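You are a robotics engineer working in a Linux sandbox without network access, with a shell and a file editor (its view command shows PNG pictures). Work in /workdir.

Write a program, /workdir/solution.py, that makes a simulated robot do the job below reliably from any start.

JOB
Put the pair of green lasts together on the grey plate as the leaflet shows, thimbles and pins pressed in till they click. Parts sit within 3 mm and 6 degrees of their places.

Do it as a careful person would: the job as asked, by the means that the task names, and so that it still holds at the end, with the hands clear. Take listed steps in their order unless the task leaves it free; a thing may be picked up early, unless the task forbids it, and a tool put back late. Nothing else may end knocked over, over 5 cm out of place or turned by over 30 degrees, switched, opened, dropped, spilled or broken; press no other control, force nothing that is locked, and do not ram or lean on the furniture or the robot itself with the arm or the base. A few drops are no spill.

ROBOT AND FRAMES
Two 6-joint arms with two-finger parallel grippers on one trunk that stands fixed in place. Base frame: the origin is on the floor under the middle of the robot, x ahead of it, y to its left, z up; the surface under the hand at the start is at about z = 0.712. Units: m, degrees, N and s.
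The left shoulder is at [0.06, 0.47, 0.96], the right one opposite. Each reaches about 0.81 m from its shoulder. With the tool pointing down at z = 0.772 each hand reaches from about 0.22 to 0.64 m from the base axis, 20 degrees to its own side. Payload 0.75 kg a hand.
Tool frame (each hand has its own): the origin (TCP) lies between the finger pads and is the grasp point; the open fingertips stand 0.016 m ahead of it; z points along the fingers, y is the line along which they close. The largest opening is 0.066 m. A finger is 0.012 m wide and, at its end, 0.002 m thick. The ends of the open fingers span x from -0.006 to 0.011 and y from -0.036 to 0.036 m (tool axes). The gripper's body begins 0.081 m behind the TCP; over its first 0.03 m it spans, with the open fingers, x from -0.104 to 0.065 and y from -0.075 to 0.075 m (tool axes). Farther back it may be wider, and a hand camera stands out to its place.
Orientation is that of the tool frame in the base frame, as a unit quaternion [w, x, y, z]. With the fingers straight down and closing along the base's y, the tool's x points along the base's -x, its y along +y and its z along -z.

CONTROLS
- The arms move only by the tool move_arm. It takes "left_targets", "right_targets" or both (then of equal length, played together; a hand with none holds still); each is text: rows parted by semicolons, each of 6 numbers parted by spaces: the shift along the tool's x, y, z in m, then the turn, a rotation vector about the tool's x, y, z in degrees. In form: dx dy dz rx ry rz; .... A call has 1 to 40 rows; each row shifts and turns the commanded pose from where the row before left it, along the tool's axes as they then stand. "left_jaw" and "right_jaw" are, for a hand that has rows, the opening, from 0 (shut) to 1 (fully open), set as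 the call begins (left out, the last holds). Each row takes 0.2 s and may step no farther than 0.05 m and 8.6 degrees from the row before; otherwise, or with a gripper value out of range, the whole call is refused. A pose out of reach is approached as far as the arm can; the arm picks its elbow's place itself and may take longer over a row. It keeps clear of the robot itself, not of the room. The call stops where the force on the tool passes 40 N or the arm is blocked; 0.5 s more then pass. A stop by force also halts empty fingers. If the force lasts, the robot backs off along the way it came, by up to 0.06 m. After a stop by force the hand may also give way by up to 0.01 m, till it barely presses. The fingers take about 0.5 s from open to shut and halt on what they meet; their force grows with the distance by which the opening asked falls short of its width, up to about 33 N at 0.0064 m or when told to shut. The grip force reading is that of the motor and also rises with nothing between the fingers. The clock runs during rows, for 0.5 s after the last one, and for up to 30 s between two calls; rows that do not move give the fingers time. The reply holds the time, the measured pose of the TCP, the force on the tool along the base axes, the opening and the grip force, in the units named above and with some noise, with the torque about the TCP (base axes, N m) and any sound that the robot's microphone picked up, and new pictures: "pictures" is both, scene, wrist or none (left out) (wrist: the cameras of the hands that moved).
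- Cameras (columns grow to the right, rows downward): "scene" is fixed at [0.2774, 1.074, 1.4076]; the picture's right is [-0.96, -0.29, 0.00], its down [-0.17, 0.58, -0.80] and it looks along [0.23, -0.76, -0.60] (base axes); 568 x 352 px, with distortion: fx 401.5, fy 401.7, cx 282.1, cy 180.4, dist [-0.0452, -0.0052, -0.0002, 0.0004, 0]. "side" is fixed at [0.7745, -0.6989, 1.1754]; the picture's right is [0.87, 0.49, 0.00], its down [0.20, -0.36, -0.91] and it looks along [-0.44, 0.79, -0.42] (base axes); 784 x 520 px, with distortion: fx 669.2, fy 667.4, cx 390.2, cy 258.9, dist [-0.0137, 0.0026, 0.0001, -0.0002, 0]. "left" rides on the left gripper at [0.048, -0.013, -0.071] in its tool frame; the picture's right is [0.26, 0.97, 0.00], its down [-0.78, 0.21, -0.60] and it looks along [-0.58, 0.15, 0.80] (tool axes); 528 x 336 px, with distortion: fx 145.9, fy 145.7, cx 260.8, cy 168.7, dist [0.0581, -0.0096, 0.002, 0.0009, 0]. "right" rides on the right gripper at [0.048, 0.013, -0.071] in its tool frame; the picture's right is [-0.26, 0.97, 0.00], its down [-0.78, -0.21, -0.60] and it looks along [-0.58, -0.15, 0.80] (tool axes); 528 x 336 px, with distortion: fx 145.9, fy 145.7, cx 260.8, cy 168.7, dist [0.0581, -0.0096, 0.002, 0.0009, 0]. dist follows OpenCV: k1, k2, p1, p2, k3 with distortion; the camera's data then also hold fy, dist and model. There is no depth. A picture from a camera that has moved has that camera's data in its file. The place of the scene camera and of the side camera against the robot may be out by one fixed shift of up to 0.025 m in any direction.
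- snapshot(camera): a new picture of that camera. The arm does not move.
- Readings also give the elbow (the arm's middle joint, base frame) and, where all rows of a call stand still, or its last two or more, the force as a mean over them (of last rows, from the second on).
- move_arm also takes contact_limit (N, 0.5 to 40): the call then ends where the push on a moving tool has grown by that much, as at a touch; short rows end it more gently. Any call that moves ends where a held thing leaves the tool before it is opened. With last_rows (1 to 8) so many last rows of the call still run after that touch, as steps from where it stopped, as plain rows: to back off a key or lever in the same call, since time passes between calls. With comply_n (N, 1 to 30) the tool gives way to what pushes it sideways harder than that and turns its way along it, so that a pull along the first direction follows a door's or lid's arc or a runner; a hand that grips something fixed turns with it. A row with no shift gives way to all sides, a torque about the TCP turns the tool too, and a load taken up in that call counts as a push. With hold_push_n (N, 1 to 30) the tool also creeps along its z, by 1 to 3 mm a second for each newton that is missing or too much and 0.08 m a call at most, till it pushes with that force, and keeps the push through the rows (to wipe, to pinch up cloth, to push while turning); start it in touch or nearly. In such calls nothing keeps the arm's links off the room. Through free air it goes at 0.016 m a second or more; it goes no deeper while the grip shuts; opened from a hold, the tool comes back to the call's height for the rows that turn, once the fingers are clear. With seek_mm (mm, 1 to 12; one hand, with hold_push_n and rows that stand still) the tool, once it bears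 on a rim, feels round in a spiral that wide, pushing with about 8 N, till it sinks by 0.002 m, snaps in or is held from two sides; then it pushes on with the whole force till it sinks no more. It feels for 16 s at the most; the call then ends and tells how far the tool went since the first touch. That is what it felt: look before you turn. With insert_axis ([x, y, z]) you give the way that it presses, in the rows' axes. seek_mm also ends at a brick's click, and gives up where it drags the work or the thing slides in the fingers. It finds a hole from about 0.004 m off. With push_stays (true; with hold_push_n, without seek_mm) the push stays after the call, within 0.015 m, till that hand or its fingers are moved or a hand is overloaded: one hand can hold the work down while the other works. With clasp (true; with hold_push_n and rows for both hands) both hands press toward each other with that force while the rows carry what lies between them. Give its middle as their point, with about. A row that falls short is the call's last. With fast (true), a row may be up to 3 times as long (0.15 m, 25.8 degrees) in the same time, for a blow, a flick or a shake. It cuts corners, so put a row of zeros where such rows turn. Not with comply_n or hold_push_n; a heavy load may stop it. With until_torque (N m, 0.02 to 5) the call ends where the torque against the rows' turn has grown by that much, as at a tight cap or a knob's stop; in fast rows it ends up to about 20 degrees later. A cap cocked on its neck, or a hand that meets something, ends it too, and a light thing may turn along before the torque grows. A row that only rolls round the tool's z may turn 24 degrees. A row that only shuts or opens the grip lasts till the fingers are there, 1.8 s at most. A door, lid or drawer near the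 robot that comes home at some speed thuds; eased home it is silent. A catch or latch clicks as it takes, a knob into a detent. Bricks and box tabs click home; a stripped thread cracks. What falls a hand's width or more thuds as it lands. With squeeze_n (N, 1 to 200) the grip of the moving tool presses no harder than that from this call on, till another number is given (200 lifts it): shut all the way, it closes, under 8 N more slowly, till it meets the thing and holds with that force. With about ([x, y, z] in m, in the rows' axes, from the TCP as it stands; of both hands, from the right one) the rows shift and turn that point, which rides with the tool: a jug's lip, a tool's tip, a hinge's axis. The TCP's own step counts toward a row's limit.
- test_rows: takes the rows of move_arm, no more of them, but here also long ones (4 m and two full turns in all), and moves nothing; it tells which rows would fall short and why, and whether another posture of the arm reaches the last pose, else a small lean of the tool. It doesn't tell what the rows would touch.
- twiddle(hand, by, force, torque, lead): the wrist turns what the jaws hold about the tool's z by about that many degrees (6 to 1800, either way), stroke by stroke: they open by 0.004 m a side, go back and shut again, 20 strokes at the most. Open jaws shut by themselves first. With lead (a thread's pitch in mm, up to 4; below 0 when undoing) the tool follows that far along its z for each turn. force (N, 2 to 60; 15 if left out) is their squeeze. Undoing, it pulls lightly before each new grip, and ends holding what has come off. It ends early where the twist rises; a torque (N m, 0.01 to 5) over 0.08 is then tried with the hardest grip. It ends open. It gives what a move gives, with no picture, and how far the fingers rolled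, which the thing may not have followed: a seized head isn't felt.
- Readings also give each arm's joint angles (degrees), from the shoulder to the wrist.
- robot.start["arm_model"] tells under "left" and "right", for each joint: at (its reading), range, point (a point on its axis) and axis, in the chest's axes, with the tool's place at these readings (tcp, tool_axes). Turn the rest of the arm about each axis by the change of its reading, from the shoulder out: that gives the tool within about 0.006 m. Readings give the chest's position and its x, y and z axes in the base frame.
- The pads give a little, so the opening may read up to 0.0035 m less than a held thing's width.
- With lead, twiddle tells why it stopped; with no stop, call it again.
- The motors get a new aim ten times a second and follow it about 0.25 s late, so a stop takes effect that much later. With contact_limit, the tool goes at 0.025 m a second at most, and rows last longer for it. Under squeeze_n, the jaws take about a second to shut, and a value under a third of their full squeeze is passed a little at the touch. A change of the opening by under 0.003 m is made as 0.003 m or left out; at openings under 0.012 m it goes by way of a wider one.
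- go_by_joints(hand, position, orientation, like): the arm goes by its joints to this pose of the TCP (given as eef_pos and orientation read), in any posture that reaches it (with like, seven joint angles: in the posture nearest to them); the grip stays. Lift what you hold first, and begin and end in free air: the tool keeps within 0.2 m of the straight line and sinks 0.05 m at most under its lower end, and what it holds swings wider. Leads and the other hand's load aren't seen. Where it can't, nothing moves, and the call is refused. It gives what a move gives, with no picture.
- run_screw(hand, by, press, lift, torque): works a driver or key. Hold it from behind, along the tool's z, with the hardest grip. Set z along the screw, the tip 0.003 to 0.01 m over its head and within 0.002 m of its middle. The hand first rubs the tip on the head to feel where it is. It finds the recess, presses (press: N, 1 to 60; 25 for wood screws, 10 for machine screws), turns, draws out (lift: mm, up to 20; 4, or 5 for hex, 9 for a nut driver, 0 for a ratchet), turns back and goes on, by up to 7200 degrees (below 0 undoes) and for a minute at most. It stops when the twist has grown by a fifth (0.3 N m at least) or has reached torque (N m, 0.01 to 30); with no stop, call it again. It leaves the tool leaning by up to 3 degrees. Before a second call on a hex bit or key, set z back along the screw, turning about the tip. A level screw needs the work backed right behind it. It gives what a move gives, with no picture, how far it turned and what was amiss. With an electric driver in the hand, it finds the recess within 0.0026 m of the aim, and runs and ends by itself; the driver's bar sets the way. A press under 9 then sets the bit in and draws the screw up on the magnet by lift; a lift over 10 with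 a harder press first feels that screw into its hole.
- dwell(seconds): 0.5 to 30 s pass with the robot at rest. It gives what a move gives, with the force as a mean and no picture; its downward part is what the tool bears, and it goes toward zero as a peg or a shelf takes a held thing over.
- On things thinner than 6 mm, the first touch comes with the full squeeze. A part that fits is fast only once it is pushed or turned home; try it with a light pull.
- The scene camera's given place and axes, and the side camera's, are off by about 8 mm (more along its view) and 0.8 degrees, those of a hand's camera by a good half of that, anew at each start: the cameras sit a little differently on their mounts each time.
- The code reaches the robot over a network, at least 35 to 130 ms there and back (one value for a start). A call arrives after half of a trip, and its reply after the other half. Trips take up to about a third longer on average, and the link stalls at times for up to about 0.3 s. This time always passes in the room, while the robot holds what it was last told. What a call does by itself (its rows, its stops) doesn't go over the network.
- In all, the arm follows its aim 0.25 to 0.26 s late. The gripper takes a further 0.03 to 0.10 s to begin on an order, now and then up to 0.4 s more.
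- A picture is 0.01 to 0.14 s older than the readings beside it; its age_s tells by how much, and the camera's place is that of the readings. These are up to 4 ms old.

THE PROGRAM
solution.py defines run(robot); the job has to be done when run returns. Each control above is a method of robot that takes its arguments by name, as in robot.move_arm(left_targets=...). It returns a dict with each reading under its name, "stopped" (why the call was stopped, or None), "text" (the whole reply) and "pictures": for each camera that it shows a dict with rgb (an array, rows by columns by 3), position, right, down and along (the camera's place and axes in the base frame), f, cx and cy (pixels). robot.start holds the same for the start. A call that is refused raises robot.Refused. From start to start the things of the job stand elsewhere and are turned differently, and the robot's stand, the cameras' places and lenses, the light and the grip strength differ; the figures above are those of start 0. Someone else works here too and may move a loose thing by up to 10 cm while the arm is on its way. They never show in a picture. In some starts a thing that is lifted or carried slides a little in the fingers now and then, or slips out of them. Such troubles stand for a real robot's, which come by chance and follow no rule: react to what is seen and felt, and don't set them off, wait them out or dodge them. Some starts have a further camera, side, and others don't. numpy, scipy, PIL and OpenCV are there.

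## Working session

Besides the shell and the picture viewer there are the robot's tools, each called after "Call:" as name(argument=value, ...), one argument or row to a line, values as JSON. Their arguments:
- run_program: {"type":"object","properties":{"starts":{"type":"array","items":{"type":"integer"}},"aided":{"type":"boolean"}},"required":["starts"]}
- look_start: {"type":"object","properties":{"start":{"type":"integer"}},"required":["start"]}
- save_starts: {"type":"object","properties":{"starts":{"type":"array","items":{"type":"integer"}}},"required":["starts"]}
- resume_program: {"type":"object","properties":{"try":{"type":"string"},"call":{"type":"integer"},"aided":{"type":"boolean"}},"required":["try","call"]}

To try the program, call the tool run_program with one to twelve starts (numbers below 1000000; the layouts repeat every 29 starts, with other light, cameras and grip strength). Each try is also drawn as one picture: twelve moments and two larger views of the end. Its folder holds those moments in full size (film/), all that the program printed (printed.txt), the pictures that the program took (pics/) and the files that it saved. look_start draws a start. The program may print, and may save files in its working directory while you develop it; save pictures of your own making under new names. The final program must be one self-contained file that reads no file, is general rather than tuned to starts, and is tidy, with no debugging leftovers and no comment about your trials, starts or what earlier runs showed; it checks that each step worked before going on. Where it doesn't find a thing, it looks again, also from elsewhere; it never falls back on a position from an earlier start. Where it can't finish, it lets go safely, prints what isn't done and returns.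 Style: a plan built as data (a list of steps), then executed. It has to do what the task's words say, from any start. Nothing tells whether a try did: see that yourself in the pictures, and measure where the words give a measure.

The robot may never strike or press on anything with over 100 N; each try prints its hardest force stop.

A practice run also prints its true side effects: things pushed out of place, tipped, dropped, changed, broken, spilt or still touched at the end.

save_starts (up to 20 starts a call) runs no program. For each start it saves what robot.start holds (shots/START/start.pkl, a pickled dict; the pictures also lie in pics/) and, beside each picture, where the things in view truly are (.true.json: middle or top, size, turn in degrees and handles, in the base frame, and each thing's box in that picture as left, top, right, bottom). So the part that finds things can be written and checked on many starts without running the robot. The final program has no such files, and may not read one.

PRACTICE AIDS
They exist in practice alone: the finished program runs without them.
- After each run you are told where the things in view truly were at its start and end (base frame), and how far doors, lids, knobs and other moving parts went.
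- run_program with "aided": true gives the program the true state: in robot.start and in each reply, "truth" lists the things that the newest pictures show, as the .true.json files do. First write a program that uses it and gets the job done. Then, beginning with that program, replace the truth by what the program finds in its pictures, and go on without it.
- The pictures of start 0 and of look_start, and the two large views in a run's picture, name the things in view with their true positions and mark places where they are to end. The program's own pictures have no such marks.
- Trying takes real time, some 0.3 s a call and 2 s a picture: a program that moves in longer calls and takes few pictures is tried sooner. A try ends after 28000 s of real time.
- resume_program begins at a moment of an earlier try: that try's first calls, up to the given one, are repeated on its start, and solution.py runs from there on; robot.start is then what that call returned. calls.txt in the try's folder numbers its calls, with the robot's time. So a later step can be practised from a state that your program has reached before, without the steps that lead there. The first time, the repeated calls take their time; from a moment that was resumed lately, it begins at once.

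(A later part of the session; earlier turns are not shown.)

```bash
cd /workdir && wc -l src/*.py && cat src/00_head.py src/10_geom.py src/20_models.py
```

```text
    6 src/00_head.py
  166 src/10_geom.py
   84 src/20_models.py
  251 src/30_vision.py
   60 src/35_belief.py
   63 src/40_arm.py
  202 src/45_hand.py
  131 src/50_things.py
  152 src/60_bench.py
  169 src/65_survey.py
  136 src/70_plan.py
 1420 total
"""Assembles a pair of two-part shoe lasts on their pairing plate.

The hand cameras find every part by its outline. One filter keeps the poses of all parts and the
calibration of both arms, so that each part is brought to its seat as seen in the same picture.
The job itself is the list PLAN at the end.
"""
import cv2
import numpy as np

MM = 1e-3
DEG = np.pi / 180
TABLE = 0.712
UP = np.array([0.0, 0.0, 1.0])
SIGN = {"left": 1, "right": -1}


# ---------------------------------------------------------------- poses

def turn(vector):
    """Rotation matrix of a rotation vector in radians."""
    return cv2.Rodrigues(np.array(vector, float))[0]


def about(axis, degrees):
    """Rotation matrix about the axis 'x', 'y' or 'z'."""
    return turn(np.eye(3)["xyz".index(axis)] * degrees * DEG)


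def turn_vector(rotation):
    """Rotation vector of a rotation matrix, in radians."""
    skew = (rotation - rotation.T)[[2, 0, 1], [1, 2, 0]] / 2
    sine, cosine = np.linalg.norm(skew), (np.trace(rotation) - 1) / 2
    if cosine < -0.99:
        return cv2.Rodrigues(np.array(rotation))[0].ravel()
    return skew * (np.arctan2(sine, cosine) / sine if sine > 1e-12 else 1.0)


def pose(place=(0, 0, 0), rotation=np.eye(3)):
    out = np.eye(4)
    out[:3, :3], out[:3, 3] = rotation, place
    return out


def flat(x, y, yaw=0.0, z=TABLE):
    return pose((x, y, z), about("z", yaw))


def inverse(frame):
    return pose(-frame[:3, 3] @ frame[:3, :3], frame[:3, :3].T)


def carry(frame, points):
    return np.asarray(points) @ frame[:3, :3].T + frame[:3, 3]


def shifted(frame, shift):
    return pose(frame[:3, 3] + shift, frame[:3, :3])


def nudged(frame, step):
    """The frame shifted by step[:3] and turned about its own origin by step[3:]."""
    return pose(frame[:3, 3] + step[:3], turn(step[3:]) @ frame[:3, :3])


def step_to(start, end):
    """The step that nudges one frame into another."""
    return np.r_[end[:3, 3] - start[:3, 3], turn_vector(end[:3, :3] @ start[:3, :3].T)]


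def lever(arm):
    """Maps a small step about one point to the same motion about a point `arm` away."""
    out = np.eye(6)
    out[:3, 3:] = np.cross(np.eye(3), arm).T
    return out


def spread(mm, degrees, rotation=np.eye(3)):
    """Covariance of a step, from its deviations along and about the axes of `rotation`."""
    root = np.kron(np.eye(2), rotation) * np.r_[np.ones(3) * mm * MM, np.ones(3) * degrees * DEG]
    return root @ root.T


def unit(vectors):
    return vectors / (np.linalg.norm(vectors, axis=-1, keepdims=True) + 1e-15)


def heading(vector):
    return np.arctan2(vector[1], vector[0]) / DEG


def angle(a, b):
    return np.arccos(np.clip(unit(a) @ unit(b), -1, 1)) / DEG


# ---------------------------------------------------------------- meshes

# How the colour changes across an edge, from outside to inside; "any" has no fixed sense.
CUES = {"any": (0, 0, 0), "dark": (-.33, -.34, -.33), "green": (-.7, 1, -.3), "brass": (.8, .1, -.9),
        "red": (1, -.7, -.3), "bare": (.7, -1, .3)}
CUE_COLOURS = np.array(list(CUES.values()), np.float32)


class Mesh:
    """Corner points, quadrilateral faces, and edges as (point, point, face, face, cue)."""

    def __init__(self, points, faces, edges, solid):
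        self.points, self.faces, self.edges, self.solid = points, faces, edges, solid
        corners = points[faces]
        self.normals = unit(np.cross(corners[:, 2] - corners[:, 0], corners[:, 3] - corners[:, 1]))
        self.middles = corners.mean(1)
        self.triangles = np.r_[faces[solid][:, :3], faces[solid][:, [0, 2, 3]]]

    def __add__(self, other):
        p, f = len(self.points), len(self.faces)
        return Mesh(np.r_[self.points, other.points], np.r_[self.faces, other.faces + p],
                    np.r_[self.edges, other.edges + [p, p, f, f, 0]], np.r_[self.solid, other.solid])

    def moved(self, frame):
        return Mesh(carry(frame, self.points), self.faces, self.edges, self.solid)

    def plain(self):
        """The same shape without edges to look for."""
        return Mesh(self.points, self.faces, self.edges[:0], self.solid)

    def mirrored(self):
        return Mesh(self.points * [1, -1, 1], self.faces[:, ::-1], self.edges, self.solid)


def loft(rings, cue):
    """A closed solid through anticlockwise rings of points in mm, from the bottom up."""
    rings = np.array(rings, float) * MM
    ends = np.repeat(rings[[0, -1]].mean(1, keepdims=True), rings.shape[1], 1)
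    rings = np.r_[ends[:1], rings, ends[1:]]
    point = np.arange(rings.size // 3).reshape(rings.shape[:2])
    face, beside = point[:-1], np.roll(point, -1, 1)
    faces = np.stack([point[:-1], beside[:-1], beside[1:], point[1:]], -1).reshape(-1, 4)
    upright = np.stack([point[:-1], point[1:], face, np.roll(face, 1, 1)], -1)[1:-1]
    level = np.stack([point[1:-1], beside[1:-1], face[1:], face[:-1]], -1)
    edges = np.r_[upright.reshape(-1, 4), level.reshape(-1, 4)]
    edges = np.c_[edges, np.full(len(edges), list(CUES).index(cue))]
    return Mesh(rings.reshape(-1, 3), faces, edges, np.ones(len(faces), bool))


def rim(ring, cue):
    """The border of a flat patch that is seen from above only, such as the mouth of a hole."""
    n = len(ring)
    k = np.arange(n)
    faces = np.array([np.arange(4) * n // 4, [0] * 4])
    edges = np.c_[k, (k + 1) % n, 0 * k, 0 * k + 1, 0 * k + list(CUES).index(cue)]
    return Mesh(np.array(ring) * MM, faces, edges, np.zeros(2, bool))


def circle(radius, z, at=(0, 0), n=16):
    a = np.arange(n) * 2 * np.pi / n
    radius = radius * (1 + 3.3 / n ** 2)
    return np.c_[at[0] + radius * np.cos(a), at[1] + radius * np.sin(a), np.full(n, z)]


def oblong(x0, x1, y0, y1, z):
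    return np.array([[x0, y0, z], [x1, y0, z], [x1, y1, z], [x0, y1, z]], float)


def lathe(profile, cue, at=(0, 0), n=16):
    return loft([circle(radius, z, at, n) for radius, z in profile], cue)


def joined(meshes):
    return sum(meshes[1:], meshes[0])


def box(half_x, half_y, height, cue):
    return loft([oblong(-half_x, half_x, -half_y, half_y, z) for z in (0, height)], cue)


# ---------------------------------------------------------------- shapes of the parts, in mm

# Level sections of the left last: height, back, front, four sine and three cosine terms of its side.
LAST_SECTIONS = [
    (0, -56.5, 66.4, 25.4, 1.3, 3.4, -3.8, -0.4, -3.2, -3.0),
    (7, -71.5, 72.4, 27.2, 2.9, 3.1, -3.2, 0.3, -3.5, -3.4),
    (14, -73.2, 71.1, 27.5, 3.3, 3.0, -2.3, 0.0, -3.9, -3.3),
    (21, -72.7, 63.6, 26.8, 2.7, 3.1, -2.1, 0.5, -2.9, -2.7),
    (27, -71.3, 49.6, 26.4, 1.4, 3.1, -1.0, 1.0, -1.4, -1.7),
    (32.5, -70.0, 37.1, 26.0, 0.4, 2.9, -0.1, 1.1, -0.3, -0.8),
    (39, -67.3, 24.9, 23.8, -0.1, 2.3, 0.2, 1.0, -0.1, -0.1),
    (47, -64.0, 14.8, 19.5, -0.2, 2.0, 0.1, 1.0, -0.1, -0.1),
    (55, -61.2, 8.8, 16.7, -0.2, 1.9, 0.0, 1.0, 0.0, -0.2),
    (63.2, -57.1, 3.1, 13.4, 0.1, 1.2, 0.1, 1.1, -0.1, 0.0)]
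CUT, STEP, CROWN = -22.74, 32.5, 63.2
BORE, PIN_HOLE, DOWEL = (-41.0, 1.3), (-10.05, 1.3), (8.26, -4.84)
PLATE_TOP, RACK_HOLES = 12.26, (-66.6, -22.2, 22.2, 66.6)
PEGS = [(-69.87, 25.03), (-69.87, 61.42), (72.7, 18.5), (70.04, 56.1)]
# Sections of a finger: depth along the tool, its extent in x, and its extent in y beyond the jaw.
FINGER_SECTIONS = np.array([(-68, -31, 31, 8.0, 54), (-57, -29, 30, 7.3, 50), (-50, -24.6, 22.9, 6.61, 27),
                            (-12, -10.94, 14.71, 2.84, 14.26), (16.45, -0.77, 8.92, 0.15, 2.12)])


def last_section(z, back, front, *terms):
    """A ring of 40 points, of which the first 23 lie ahead of the cut."""
    cut = np.arccos((2 * CUT - back - front) / (front - back))
    a = np.r_[np.linspace(-cut, cut, 22, endpoint=False), np.linspace(cut, 2 * np.pi - cut, 18, endpoint=False)]
    side = np.c_[np.sin(np.outer(a, [1, 2, 3, 4])), np.cos(np.outer(a, [0, 1, 2]))] @ terms
    return np.c_[(back + front) / 2 + (front - back) / 2 * np.cos(a), side, np.full(40, z)]


def body_mesh():
    rings = np.array([last_section(*section) for section in LAST_SECTIONS])
    heel = rings[5:].copy()
    heel[0] += (heel[1] - heel[0]) * 0.01
    heel[:, :23] = np.linspace(heel[:, 0], heel[:, 22], 23, axis=1)
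    return (loft(np.r_[rings[:6], heel], "green") + rim(circle(6.05, CROWN, BORE), "dark") + rim(circle(3.3, STEP, PIN_HOLE), "dark")
            + lathe([(2.6, STEP), (2.6, STEP + 5.5), (1.6, STEP + 6.5)], "bare", DOWEL, 10))


def block_mesh():
    rings = [last_section(*section)[:23] for section in LAST_SECTIONS[5:]]
    return (loft(rings, "green") + rim(circle(3.55, CROWN, PIN_HOLE), "dark")).moved(pose((0, 0, -STEP * MM)))


def heel_mesh():
    a = np.linspace(90, 270, 19) * DEG
    c = np.cos(a)
    edge = np.c_[15.87 + 32.01 * c, np.sin(a) * (20.07 - 2.73 * c + 4.4 * c ** 2 - 1.84 * c ** 4)]
    studs = [lathe([(2.32, 2.2), (2.32, 11.7), (1.4, 13.1)], "any", (-0.48, y), 10) for y in (-10.23, 10.23)]
    return joined([loft([np.c_[edge, np.full(19, z)] for z in (0, 2.2)], "any")] + studs)


def thimble_mesh():
    return lathe([(3.8, -16), (5.65, -13.5), (5.65, 13), (7.8, 13), (7.8, 16)], "any") + rim(circle(3.45, 16), "dark")


def pin_mesh():
    return lathe([(1.3, -44), (2.5, -42), (2.5, 0), (6.15, 0), (6.15, 13), (4.5, 15)], "brass", n=12)


def tie_mesh():
    pegs = [lathe([(1.5, -22), (2.7, -20), (2.7, 0)], "any", (x, 0), 10) for x in (-43.3, 43.3)]
    return joined([box(53.5, 7.75, 14, "red")] + pegs)


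def rack_mesh():
    return joined([box(85.5, 14.6, 21.7, "brass")] + [rim(circle(6.55, 21.7, (x, 0)), "dark") for x in (-66.6, 66.6)])


def plate_mesh(border):
    """The plate; its border serves to find it, but is too like its shadow to measure by."""
    pegs = joined([lathe([(3.89, PLATE_TOP), (3.89, 25.94), (2.09, 30)], "brass", at, 10) for at in PEGS])
    slab = box(88, 90, PLATE_TOP, "dark")
    return (slab if border else slab.plain()) + pegs + pegs.mirrored()


def finger_rings(opening, levels):
    """Sections of the finger on the tool's +y side at the given depths."""
    x0, x1, y0, y1 = (np.interp(levels, FINGER_SECTIONS[:, 0], column) for column in FINGER_SECTIONS.T[1:])
    half = opening / MM / 2
    return np.array([oblong(*section) for section in zip(x0, x1, y0 + half, y1 + half, levels)])
```

```bash
cd /workdir && cat src/30_vision.py src/35_belief.py
```

```text
# ---------------------------------------------------------------- fitting meshes to pictures

class View:
    """A picture with the pose of its camera and a mask of the pixels that show the scene."""

    def __init__(self, picture, camera, balance=1.0):
        self.rgb = (picture["rgb"] * balance).astype(np.float32)
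        self.camera = camera
        self.focus = np.array([picture["f"], picture.get("fy", picture["f"])])
        self.centre = np.array([picture["cx"], picture["cy"]])
        self.bend = picture.get("dist", [0] * 5)[:4]
        self.free = np.zeros(self.rgb.shape[:2], np.uint8)
        self.free[3:-3, 3:-3] = 1
        self.slopes = {}

    def pixels(self, points):
        local = (points - self.camera[:3, 3]) @ self.camera[:3, :3]
        xy = np.clip(local[..., :2] / np.maximum(local[..., 2:], 1e-3), -3, 3)
        x, y = xy[..., 0], xy[..., 1]
        r = np.minimum(x * x + y * y, 5)
        k1, k2, p1, p2 = self.bend
        k = 1 + r * (k1 + k2 * r)
        bent = np.stack([x * k + 2 * p1 * x * y + p2 * (r + 2 * x * x), y * k + 2 * p2 * x * y + p1 * (r + 2 * y * y)], -1)
        return bent * self.focus + self.centre

    def sample(self, image, pixels, how=cv2.INTER_LINEAR):
        """Values of an image of this view's size at a two-dimensional array of pixels."""
        return cv2.remap(image, pixels.astype(np.float32), None, how)

    def shows(self, points):
        return self.sample(self.free, self.pixels(points)[None], cv2.INTER_NEAREST)[0] > 0

    def without(self, shapes):
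        """A copy in which the given sets of points are masked out."""
        view = copy.copy(self)
        view.free, view.slopes = self.free.copy(), {}
        for points in shapes:
            if carry(inverse(self.camera), points)[:, 2].min() > 0.01:
                cv2.fillConvexPoly(view.free, cv2.convexHull(self.pixels(points).round().astype(np.int32)), 0)
        return view

    def slope(self, cue, blur):
        if (cue, blur) not in self.slopes:
            self.slopes[cue, blur] = squashed_slope(self.rgb, cue, blur, 0.12) * self.free[..., None]
        return self.slopes[cue, blur]


def squashed_slope(rgb, cue, blur, faint):
    """Gradient of a cue, squashed so that all edges beyond a faint one count much alike."""
    smooth = cv2.GaussianBlur(rgb, (0, 0), blur)
    light = smooth.mean(2) + 25
    value = smooth @ CUE_COLOURS[cue] / light if cue > 1 else -np.log(light)
    slope = np.dstack([cv2.Sobel(value, -1, 1, 0), cv2.Sobel(value, -1, 0, 1)]) * (blur * 0.3)
    return slope / np.sqrt((slope ** 2).sum(2, keepdims=True) + faint ** 2)


def hidden(view, points, triangles):
    """Which points lie behind one of the triangles."""
    points, triangles = carry(inverse(view.camera), points), carry(inverse(view.camera), triangles)
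    triangles = triangles[(triangles[..., 2] > 0.004).all(1)]
    p, t = points[:, :2] / points[:, 2:], triangles[..., :2] / triangles[..., 2:]
    low, high = t.min(1), t.max(1)
    i, j = np.nonzero((p[:, :1] >= low[:, 0]) & (p[:, :1] <= high[:, 0]) & (p[:, 1:] >= low[:, 1]) & (p[:, 1:] <= high[:, 1]))
    d = t[j] - p[i, None]
    share = d[:, [1, 2, 0], 0] * d[:, [2, 0, 1], 1] - d[:, [1, 2, 0], 1] * d[:, [2, 0, 1], 0]
    share /= share.sum(1, keepdims=True) + 1e-18
    nearness = (share / triangles[j, :, 2]).sum(1)
    out = np.zeros(len(points), bool)
    out[i[(share >= 0).all(1) & (nearness * (points[i, 2] - 1.2 * MM) > 1)]] = True
    return out


class Outline:
    """Points along the visible edges of a mesh, with their outward directions in the picture."""

    def __init__(self, view, mesh, frame, others=()):
        eye = view.camera[:3, 3]
        facing = (mesh.normals * unit(carry(inverse(frame), eye) - mesh.middles)).sum(1) > np.where(mesh.solid, 0, 0.2)
        edges = mesh.edges[facing[mesh.edges[:, 2]] != facing[mesh.edges[:, 3]]]
        corners = carry(frame, mesh.points)
        ends = view.pixels(corners[edges[:, :2]])
        run = np.r_[0, np.cumsum(np.minimum(np.linalg.norm(ends[:, 1] - ends[:, 0], axis=1), 500) / 2.2)]
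        at = np.arange(0.5, max(run[-1], 0.6))
        edge = np.clip(np.searchsorted(run, at) - 1, 0, len(edges) - 1)
        share, edges = ((at - run[edge]) / (np.diff(run)[edge] + 1e-9))[:, None], edges[edge]
        a, b = corners[edges[:, 0]], corners[edges[:, 1]]
        points = a + (b - a) * share
        inward = carry(frame, mesh.middles[np.where(facing[edges[:, 2]], edges[:, 2], edges[:, 3])]) - points
        out = unit(np.cross(points - eye, b - a))
        out *= -np.sign((out * inward).sum(1, keepdims=True))
        seen = view.shows(points) & ((points - eye) @ view.camera[:3, 2] > 0.015)
        screens = np.concatenate([corners[mesh.triangles], *others])
        seen[seen] = ~hidden(view, (points + out * 0.4 * MM)[seen], screens)
        self.edges, self.share, self.points, self.cues = edges[seen], share[seen], points[seen], edges[seen, 4]
        self.pixels = view.pixels(self.points)
        self.flow = (view.pixels(self.points[:, None] + 1e-5 * np.eye(3)) - self.pixels[:, None]) / 1e-5
        along = np.einsum("nij,ni->nj", self.flow, (b - a)[seen])
        across = unit(along[:, ::-1] * [1, -1])
        self.across = across * np.sign(np.einsum("nij,ni,nj->n", self.flow, out[seen], across))[:, None]
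        arms = self.points - frame[:3, 3]
        self.flow = np.concatenate([self.flow, np.cross(arms[..., None], self.flow, axis=1)], 1)
        self.rates = np.einsum("nij,nj->ni", self.flow, self.across)

    def peaks(self, view, reach):
        """Offsets and strengths of the colour steps within `reach` pixels across each point."""
        offsets = np.arange(-reach - 1.5, reach + 1.51, 0.5)
        lines = self.pixels[:, None] + offsets[:, None] * self.across[:, None]
        along = (self.across[:, ::-1] * [1, -1])[:, None]
        s = sum(view.sample(view.rgb, lines + k * along, cv2.INTER_CUBIC) for k in (-0.9, 0, 0.9)) / 3
        step = (s[:, :-6] + 2 * s[:, 1:-5] + s[:, 2:-4] - s[:, 4:-2] - 2 * s[:, 5:-1] - s[:, 6:]) / 4
        e = np.where(self.cues[:, None] == 0, np.sqrt((step ** 2).mean(2)), (step * CUE_COLOURS[self.cues][:, None]).sum(2))
        before, here, after = e[:, :-2], e[:, 1:-1], e[:, 2:]
        contrast = here / (s[:, 4:-4].mean(2) + 25) * view.sample(view.free, lines[:, 4:-4], cv2.INTER_NEAREST)
        peak = (here >= before) & (here > after) & (contrast > 0.02)
        place = offsets[4:-4] + 0.25 * (before - after) / np.where(peak, before - 2 * here + after, -1) * peak
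        contrast = contrast * peak
        return place, contrast ** 2 / (contrast ** 2 + 0.07 ** 2) * np.sqrt(contrast / (contrast.max(1, keepdims=True) + 1e-9))


def match(place, strength, expected, blur):
    """For each outline point the offset of its likely edge, and the trust in it."""
    weight = strength * np.exp(-0.5 * ((place - expected[:, None]) / blur) ** 2)
    total = weight.sum(1)
    return (weight * place).sum(1) / (total + 1e-9), total / (total + 0.15)


NORMAL_DRAWS = np.random.default_rng(0).standard_normal((1500, 6))


def rough_steps(view, line, doubt, count):
    """The few distinct steps within `doubt` that lay an outline best on the picture's edges."""
    pick = np.unique(np.linspace(0, len(line.cues) - 1, 160).astype(int))
    flow, cues = line.flow[pick], line.cues[pick]
    draws = NORMAL_DRAWS @ np.linalg.cholesky(doubt + 1e-14 * np.eye(6)).T
    moves = np.tensordot(draws, flow, (1, 1))
    blur = float(np.clip(np.round(moves.std(0).mean() / 3), 1, 3))
    score = -0.004 * (NORMAL_DRAWS ** 2).sum(1)
    for cue in np.unique(cues):
        k = cues == cue
        agree = -(view.sample(view.slope(cue, blur), line.pixels[pick][k] + moves[:, k]) * line.across[pick][k]).sum(2)
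        score += (agree if cue else np.abs(agree)).mean(1) * np.sqrt(k.mean())
    steps = []
    for _ in range(count):
        best = score.argmax()
        steps.append(draws[best])
        score[np.linalg.norm(moves - moves[best], axis=2).mean(1) < 1.5 * blur + 1] = -9
    return steps


class Fit:
    """A mesh laid on a picture: its pose, the doubt left in it, and the share of its edges that were found."""

    def __init__(self, view, mesh, guess, doubt, others=(), step=np.zeros(6), blurs=(2.5, 1.7, 1.2, 0.9, 0.7)):
        prior = np.linalg.inv(doubt)
        self.frame, self.doubt, self.count = guess, doubt, 0
        self.quality = self.weakest = self.worth = self.surprise = 0.0
        for blur in blurs:
            self.line = line = Outline(view, mesh, nudged(guess, step), others)
            if len(line.cues) < 12:
                return
            place, strength = line.peaks(view, np.ceil(2.5 * blur + 1))
            change = np.zeros(6)
            for _ in range(4):
                offset, trust = match(place, strength, line.rates @ change, blur)
                weighted = line.rates.T * trust * 0.4 / blur ** 2
                self.knowledge = weighted @ line.rates
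                change = np.linalg.solve(self.knowledge + prior, weighted @ offset - prior @ step)
            step = step + change
        self.trust = trust
        self.frame, self.doubt = nudged(guess, step), np.linalg.inv(self.knowledge + prior)
        self.quality, self.count, self.surprise = trust.mean(), len(trust), step @ prior @ step
        counts = np.bincount(line.cues)
        shares = np.bincount(line.cues, trust) / np.maximum(counts, 1)
        self.weakest = shares[counts >= min(12, counts.max())].min()
        self.worth = np.average(shares, weights=np.sqrt(counts)) * self.count / (self.count + 10) - 0.003 * self.surprise

    @property
    def sound(self):
        return self.worth > 0.42 and self.surprise < 30


def best_fit(view, mesh, guess, doubt, others=(), hints=()):
    """The best of the fits from a guess, from hints and from the rough matches around the guess."""
    fits = [Fit(view, mesh, guess, doubt, others, step_to(guess, start)) for start in (guess, *hints)]
    line = Outline(view, mesh, guess, others)
    if len(line.cues) >= 12:
        wobble = np.sqrt(((line.rates @ doubt) * line.rates).sum(1).mean())
        steps = rough_steps(view, line, doubt, int(np.clip(wobble, 1, 7))) if wobble > 1.2 else []
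        fits += [Fit(view, mesh, guess, doubt, others, step) for step in steps]
    return max(fits, key=lambda fit: fit.worth)


# ---------------------------------------------------------------- finding things anywhere on the bench

def plan_view(mesh, rest):
    """Points, outward directions and cues of a mesh's outline as seen from straight above."""
    blank = {"rgb": np.zeros((420, 420, 3)), "f": 1500, "cx": 210, "cy": 210}
    line = Outline(View(blank, pose(UP, about("x", 180))), mesh, rest)
    pick = np.unique(np.linspace(0, len(line.cues) - 1, 110).astype(int))
    return line.points[pick], (line.across[pick] * [1, -1]) @ [1, 1j], line.cues[pick]


class Chart:
    """The edges of several pictures, laid out on level planes over a stretch of the bench."""

    def __init__(self, views, low, high, cell):
        self.views, self.low, self.cell, self.layers = views, np.array(low), cell, {}
        self.grid = np.stack(np.meshgrid(*[np.arange(a, b, cell) for a, b in zip(low, high)], indexing="ij"), -1)

    def layer(self, cue, level):
        """Edge directions as complex numbers; their angles are doubled where the cue has no sense."""
        if (cue, level) not in self.layers:
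            points = np.dstack([self.grid, np.full(self.grid.shape[:2], TABLE + level)]).astype(np.float32)
            total, weights = 0, 0
            for view in self.views:
                pixels, ray = view.pixels(points), points - view.camera[:3, 3]
                weight = cv2.erode(view.sample(view.free, pixels, cv2.INTER_NEAREST), np.ones((5, 5))) * -unit(ray)[..., 2] ** 3
                slope = squashed_slope(view.sample(view.rgb, pixels), cue, 1.0, 0.04).view(np.complex64)[..., 0]
                slope = 1j * slope.conj()
                total, weights = total + weight * (slope if cue else slope ** 2), weights + weight
            self.layers[cue, level] = (total / np.maximum(weights, 0.15)).astype(np.complex64)
        return self.layers[cue, level]

    def candidates(self, mesh, rest, count):
        """The poses at which the outline of a resting mesh best agrees with the edges, with few edges around it."""
        points, outward, cues = plan_view(mesh, rest)
        spots = points[:, :2] @ [1, 1j] / self.cell
        border = int(np.abs(spots).max()) + 2
        keys = [(cue, round(z / (3 * self.cell)) * 3 * self.cell) for cue, z in zip(cues, points[:, 2])]
        layers = {key: np.pad(self.layer(*key), border) for key in set(keys)}
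        weights = np.bincount(cues)[cues] ** -0.5
        yaws = np.linspace(0, 360, int(2.5 * border), endpoint=False)
        rows, columns = self.grid.shape[:2]
        best, best_yaw = np.full((rows, columns), -9.0), np.zeros((rows, columns))
        for yaw in yaws:
            spin, score = np.exp(1j * yaw * DEG), np.zeros((rows, columns), np.complex64)
            for spot, out, key, weight in zip(spots * spin, outward * spin, keys, weights / weights.sum()):
                i, j = border + round(spot.real), border + round(spot.imag)
                score += layers[key][i:i + rows, j:j + columns] * np.complex64(weight * (-out if key[0] else out ** 2).conjugate())
            best_yaw[score.real > best] = yaw
            best = np.maximum(best, score.real)
        ring = np.abs(np.hypot(*np.mgrid[-border - 10:border + 11, -border - 10:border + 11]) - border - 5) < 4
        best -= 0.5 * cv2.filter2D(np.abs(self.layer(0, 0.0)), -1, ring / ring.sum())
        found = []
        for _ in range(count):
            i, j = np.unravel_index(best.argmax(), best.shape)
            found.append((float(best[i, j]), flat(*self.grid[i, j], best_yaw[i, j]) @ rest))
            best[np.linalg.norm(self.grid - self.grid[i, j], axis=2) < 22 * MM] = -9
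        return found


# ---------------------------------------------------------------- what is believed, and how firmly

class Belief:
    """The joint doubt of all estimates, kept as in an extended Kalman filter."""

    def __init__(self):
        self.estimates, self.doubt = [], np.zeros((0, 0))

    def rates(self, terms):
        """One matrix from pairs of an estimate and its effect on what is observed."""
        out = np.zeros((6, len(self.doubt)))
        for estimate, effect in terms:
            out[:, estimate.slot] += effect
        return out

    def learn(self, rates, before, step, after):
        """Takes in an observation that moved by `step` while its doubt shrank from `before` to `after`."""
        gain = self.doubt @ rates.T @ np.linalg.inv(before)
        self.doubt = self.doubt - gain @ (before - after) @ gain.T
        self.doubt = (self.doubt + self.doubt.T) / 2
        for estimate in self.estimates:
            change = gain[estimate.slot] @ step
            estimate.value = nudged(estimate.value, change) if estimate.value.ndim == 2 else estimate.value + change


class Estimate:
    """Six uncertain numbers: a pose, or one number for each joint."""

    def __init__(self, belief, value, doubt):
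        self.belief, self.slot = belief, slice(len(belief.doubt), len(belief.doubt) + 6)
        belief.estimates.append(self)
        belief.doubt = np.pad(belief.doubt, (0, 6))
        self.reset(value, doubt)

    def reset(self, value, doubt):
        self.value = value
        self.loosen(doubt, 0)

    def loosen(self, doubt, keep=1.0):
        """Adds fresh doubt, keeping only a share of the old."""
        self.belief.doubt[self.slot] *= keep
        self.belief.doubt[:, self.slot] *= keep
        self.belief.doubt[self.slot, self.slot] += doubt

    def observe(self, frame, noise):
        """Takes in that the pose is about the given one."""
        rates = self.belief.rates([(self, np.eye(6))])
        self.belief.learn(rates, self.doubt + noise, step_to(self.value, frame), np.zeros((6, 6)))

    def recast(self, value, terms):
        """Takes a new value whose error is a sum of effects of the present estimates."""
        change = np.eye(len(self.belief.doubt))
        change[self.slot] = self.belief.rates(terms)
        self.belief.doubt, self.value = change @ self.belief.doubt @ change.T, value

    @property
    def doubt(self):
        return self.belief.doubt[self.slot, self.slot]
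```

```bash
cd /workdir && cat src/40_arm.py src/45_hand.py
```

```text
# ---------------------------------------------------------------- arm geometry

JOINT_LOW = np.array([-175, -104, 2, -175, -105, -175])
JOINT_HIGH = np.array([175, 70, 178, 175, 126, 175])
LINKS = np.array([[0, 0, 0], [0.0595, 0, 0.3], [0, 0, 0.2], [0, 0, 0.1], [0, 0, 0], [0, 0, 0.1998]])
LINK_MASSES = np.array([0, 0.8, 0.32, 0.42, 0.1, 0.85])
LINK_CENTRES = np.array([[0, 0, 0], [0.02, 0, 0.23], [0, 0, 0.1], [0, 0, 0.05], [0, 0, 0.045], [-0.012, 0, 0.1]])


def shoulder(side):
    return np.array([0.06, 0.47 * SIGN[side], 0.96])


def chain(side, joints):
    """Tool pose, its Jacobian per degree, and the joints' gravity torques."""
    rotation, place = np.eye(3), shoulder(side)
    axes, pivots, centres = np.zeros((3, 6, 3))
    for k, axis in enumerate("zyyzyz"):
        rotation = rotation @ about(axis, joints[k])
        axes[k], pivots[k], centres[k] = rotation[:, "xyz".index(axis)], place, place + rotation @ LINK_CENTRES[k]
        place = place + rotation @ LINKS[k]
    masses = np.cumsum(LINK_MASSES[::-1])[::-1, None]
    moments = np.cumsum((LINK_MASSES[:, None] * centres)[::-1], 0)[::-1] - masses * pivots
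    torques = 9.81 * (axes[:, 1] * moments[:, 0] - axes[:, 0] * moments[:, 1])
    return pose(place, rotation), np.c_[np.cross(axes, place - pivots), axes].T * DEG, torques


def joints_for(side, tool, margin=2.0):
    """The elbow-up joint angles for a tool pose, or None if it is out of reach."""
    wrist = tool[:3, 3] - tool[:3, 2] * LINKS[5, 2] - shoulder(side)
    upper, fore, kink = np.linalg.norm(LINKS[1]), 0.3, np.arctan2(LINKS[1, 0], LINKS[1, 2])
    cosine = (wrist @ wrist - upper ** 2 - fore ** 2) / (2 * upper * fore)
    if abs(cosine) > np.cos((12 + margin) * DEG):
        return None
    bend = np.arccos(cosine)
    lift = np.arctan2(np.hypot(*wrist[:2]), wrist[2]) - np.arctan2(fore * np.sin(bend), upper + fore * cosine) - kink
    hand = (about("z", heading(wrist)) @ about("y", (lift + bend + kink) / DEG)).T @ tool[:3, :3]
    joints = np.array([heading(wrist), lift / DEG, (bend + kink) / DEG, heading(hand[:, 2]),
                       np.arccos(np.clip(hand[2, 2], -1, 1)) / DEG, heading(hand[2] * [-1, 1, 1])])
    if (joints < JOINT_LOW + margin).any() or (joints > JOINT_HIGH - margin).any() or joints[4] < 8 + margin:
        return None
    return joints


def read_joints(reply, side):
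    """Joint angles in one sense for both arms, sharpened by the finer reading of the tool's pose."""
    joints = np.delete(reply[side + "_joint angles"], 2) * np.where([1, 0, 0, 1, 0, 1], -SIGN[side], 1)
    tool, jacobian, _ = chain(side, joints)
    weights = 1 / np.r_[[0.1 * MM] * 3, [0.04 * DEG] * 3]
    misfit = step_to(tool, read_tool(reply, side)) * weights
    return joints + np.linalg.lstsq(np.r_[jacobian * weights[:, None], np.eye(6) / 0.03], np.r_[misfit, np.zeros(6)], rcond=None)[0]


def read_tool(reply, side):
    w, *vector = reply[side + "_orientation"]
    return pose(reply[side + "_eef_pos"], turn(unit(np.array(vector)) * 2 * np.arctan2(np.linalg.norm(vector), w)))


def read_camera(picture):
    left, _, right = np.linalg.svd(np.array([picture["right"], picture["down"], picture["along"]]).T)
    return pose(picture["position"], left @ right)


# ---------------------------------------------------------------- the hand's shape

WIDEST = 0.066
FINGERTIP = np.array([4.1, 0, 16.45]) * MM
HAND_BOXES = [((-22, 36), (-75, 75), (-110, -81)), ((-111, -60), (-22, 22), (-135, -95)),
              ((44, 66), (-25, 25), (-90, -70)), ((-50, 50), (-45, 45), (-230, -125))]
HAND_BODY = np.concatenate([np.stack(np.meshgrid(*[np.linspace(a, b, (b - a) // 13 + 2) for a, b in spans]), -1).reshape(-1, 3)
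                            for spans in HAND_BOXES]) * MM


def hand_points(opening):
    """Points all over the hand, in the tool's frame."""
    rings = finger_rings(opening, [16.45, 13, 9, 4, -2, -10, -19, -29, -40, -50, -57, -68])
    finger = np.linspace(rings, np.roll(rings, 1, 1), 3, endpoint=False).reshape(-1, 3) * MM
    return np.r_[finger, finger * [1, -1, 1], HAND_BODY]


def fingers_mesh(opening):
    """Both fingers, with only those edges that are straight on the real ones."""
    finger = loft(finger_rings(opening, [-48, -12, 16.45]), "dark")
    x, _, z = finger.points[finger.edges[:, :2]].mean(1).T / MM
    finger.edges = finger.edges[(z > -47) & ((z > -11) | (x < 0))]
    return finger + finger.mirrored()


def mask_fingers(view, tool, opening):
    rings = finger_rings(opening, np.linspace(-68, 16.45, 26)) * MM
    covered = np.zeros_like(view.free)
    for sign in (1, -1):
        pixels = view.pixels(carry(tool, rings * [1, sign, 1])).round().astype(np.int32)
        for near, far in zip(pixels, pixels[1:]):
            cv2.fillConvexPoly(covered, cv2.convexHull(np.r_[near, far]), 1)
    covered[int(0.8 * len(covered)):] = 1
    view.free[cv2.dilate(covered, np.ones((5, 5))) > 0] = 0
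    view.slopes.clear()


# ---------------------------------------------------------------- moving an arm

OFFSET_DOUBT = np.diag([1.5, 1.5, 1.5, 2.0, 2.0, 2.0]) ** 2
SLACK_DOUBT = np.diag([0.1, 0.12, 0.15, 0.2, 0.2, 0.2]) ** 2
# How far a joint's aim runs ahead of the joint, going up and going down: degrees, and degrees per N m of load.
LAG = np.array([[0.14, 0.25, 0.15, 0.08, 0.17, 0.1], [-0.19, -0.65, -0.7, -0.03, -0.25, -0.17]])
LAG_PER_LOAD = np.array([[0, -0.065, 0, 0, -0.3, 0], [0, -0.245, 0, 0, -0.3, 0]])


class Setback(Exception):
    """Something did not go as planned."""


class Arm:
    """One arm, with its calibration; all poses are those of the true tool, not of its readings."""

    def __init__(self, robot, side, belief):
        self.robot, self.side, self.held = robot, side, None
        self.joints = self.aim = read_joints(robot.start, side)
        self.offsets = Estimate(belief, np.zeros(6), OFFSET_DOUBT)
        self.slack = Estimate(belief, np.zeros(6), SLACK_DOUBT)
        mount = inverse(read_tool(robot.start, side)) @ read_camera(robot.start["pictures"][side])
        self.mount = Estimate(belief, mount, spread(4, 0.4))
        self.extra_lag, self.tints = np.zeros((2, 6)), []
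        self.home = pose((0.27, 0.36 * SIGN[side], 1.0), about("y", 180))
        self.read(robot.start)

    @property
    def angles(self):
        return self.joints + self.offsets.value + self.slack.value

    @property
    def tool(self):
        return chain(self.side, self.angles)[0]

    @property
    def camera(self):
        return self.tool @ self.mount.value

    def effects(self, point):
        """How errors in the joints move a point that rides with the tool."""
        tool, jacobian, _ = chain(self.side, self.angles)
        return [(estimate, lever(point - tool[:3, 3]) @ jacobian) for estimate in (self.offsets, self.slack)]

    def read(self, reply):
        joints = read_joints(reply, self.side)
        keep = np.exp(-np.abs(joints - self.joints).sum() / 150)
        self.slack.value = self.slack.value * keep
        self.slack.loosen(SLACK_DOUBT * (1 - keep ** 2), keep)
        self.joints, self.opening, self.reply = joints, reply[self.side + "_opening"], reply

    def picture(self):
        self.send([], still=1, pictures="wrist")
        picture = self.reply["pictures"][self.side]
        pixels = picture["rgb"][:120:3, ::3].reshape(-1, 3).astype(float)
        pixels = pixels[(pixels.max(1) < 250) & (np.ptp(pixels, axis=1) < 0.3 * pixels.max(1))]
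        if len(pixels) > 100 and len(self.tints) < 12:
            self.tints.append(np.median(pixels[pixels.sum(1) >= np.median(pixels.sum(1))], 0))
        tint = np.mean(self.tints or [np.ones(3)], 0)
        return View(picture, self.camera, tint.mean() / tint)

    def lags(self, joints):
        return LAG + LAG_PER_LOAD * chain(self.side, joints)[2] + self.extra_lag

    def send(self, aims, opening=None, still=0, **options):
        """Commands the arm through a list of joint aims."""
        poses, last = [chain(self.side, self.aim)[0]], self.aim
        for aim in aims:
            change = step_to(poses[-1], chain(self.side, aim)[0])
            count = max(np.linalg.norm(change[:3]) / 0.035, np.linalg.norm(change[3:]) / DEG / 7, np.abs(aim - last).max() / 7)
            poses += [chain(self.side, between)[0] for between in np.linspace(last, aim, int(count) + 2)[1:]]
            last = aim
        steps = [inverse(a) @ b for a, b in zip(poses, poses[1:])] + [np.eye(4)] * still
        rows = [" ".join(f"{v:.7f}" for v in np.r_[step[:3, 3], turn_vector(step[:3, :3]) / DEG]) for step in steps]
        if opening is not None:
            options[self.side + "_jaw"] = float(np.clip(opening / WIDEST, 0, 1))
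        for first in range(0, len(rows), 40):
            self.read(self.robot.move_arm(**{self.side + "_targets": "; ".join(rows[first:first + 40])}, **options))
            if self.reply["stopped"]:
                self.aim = self.joints
                raise Setback(f"the {self.side} arm was stopped: {self.reply['stopped']}")
        self.aim = last

    def follow(self, path, opening=None):
        """Moves through true joint angles, each joint's aim leading it by what its friction takes."""
        aims, start = [], self.joints
        here, lead, way = start, self.aim - start, np.zeros(6)
        for angles in path:
            goal = angles - self.angles + start
            way = np.where(np.abs(goal - here) > 0.05, np.sign(goal - here), 0)
            rising, falling = self.lags(goal)
            usual = np.where(way > 0, rising, falling)
            usual = np.where((lead - usual) * way > 0, (lead + usual) / 2, usual) if len(path) == 1 else usual
            wanted = np.where(way == 0, lead, usual)
            if np.abs(wanted - lead).max() > 0.6:
                aims.append(here + wanted)
            aims.append(goal + wanted)
            here, lead = goal, wanted
        self.send(aims, opening, still=int(np.abs(here - start).max() > 3))
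        return way

    def resolve(self, miss, point):
        """The change of the joints that makes up a miss, mainly that of the place of a point in the tool's frame."""
        tool, jacobian, _ = chain(self.side, self.angles)
        weights = np.r_[1, 1, 0.6, [0.03] * 3]
        effect = lever(tool[:3, :3] @ point) @ jacobian * weights[:, None]
        return np.linalg.solve(effect.T @ effect + (0.15 * MM) ** 2 * np.eye(6), effect.T @ (miss * weights))

    def step(self, miss, point, free=True):
        start = self.joints
        way = self.follow([self.angles + self.resolve(miss, point)])
        if free:
            surplus = self.aim - self.joints - self.lags(self.joints)
            self.extra_lag += 0.15 * np.clip(surplus, -0.6, 0.6) * [way > 0, way < 0] * (np.abs(self.joints - start) > 0.03)

    def miss(self, tool, point=np.zeros(3)):
        """The step that a point of the tool still has to make to a pose."""
        return step_to(self.tool @ pose(point), tool @ pose(point))

    def settle(self, tool, point=np.zeros(3), across=0.7 * MM, along=1.2 * MM, tries=8):
        for _ in range(tries):
            miss = self.miss(tool, point)
            if np.hypot(*miss[:2]) < across and abs(miss[2]) < along and np.linalg.norm(miss[3:]) < 1.0 * DEG:
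                return True
            self.step(miss, point)
        return False

    def glide(self, tool, point, guided=0.0, stride=2.2 * MM):
        """Goes up or down to a pose in short steps, yielding sideways over the last `guided` of the way.

        Returns how far from the pose it was held up.
        """
        stalls, way = 0, np.sign(self.miss(tool, point)[2])
        while True:
            miss = self.miss(tool, point)
            left = miss[2] * way
            if left < 0.6 * MM or stalls == 2:
                return max(left, 0)
            step = miss * (0.3 if left < guided else 1.0)
            step[2] = way * np.clip(left, 1.2 * MM, stride)
            self.step(step, point, free=False)
            stalls = stalls + 1 if left - self.miss(tool, point)[2] * way < 0.3 * abs(step[2]) else 0

    def bear_down(self, tool, point):
        """Pushes a little harder straight down, keeping over the place of a pose."""
        miss = self.miss(tool, point) * [0.6, 0.6, 0, 0, 0, 0]
        self.send([self.aim + self.resolve(miss - np.r_[1.3 * MM * UP, 0, 0, 0], point)])

    def shift(self, offset):
        """Moves straight through free air by an offset."""
        path = [joints_for(self.side, shifted(self.tool, offset * share), 0)
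                for share in np.linspace(0, 1, int(np.linalg.norm(offset) / 0.008) + 2)[1:]]
        self.follow([angles for angles in path if angles is not None])

    def grip(self, opening):
        self.send([], opening, still=3)

    def go_home(self):
        """Goes to the resting pose by the joints, which also makes the aim exactly known."""
        self.aim = joints_for(self.side, self.home)
        like = np.insert(self.aim * np.where([1, 0, 0, 1, 0, 1], -SIGN[self.side], 1), 2, 0)
        self.read(self.robot.go_by_joints(hand=self.side, position=self.home[:3, 3].tolist(), orientation=[0, 0, 1, 0],
                                          like=like.tolist()))
```

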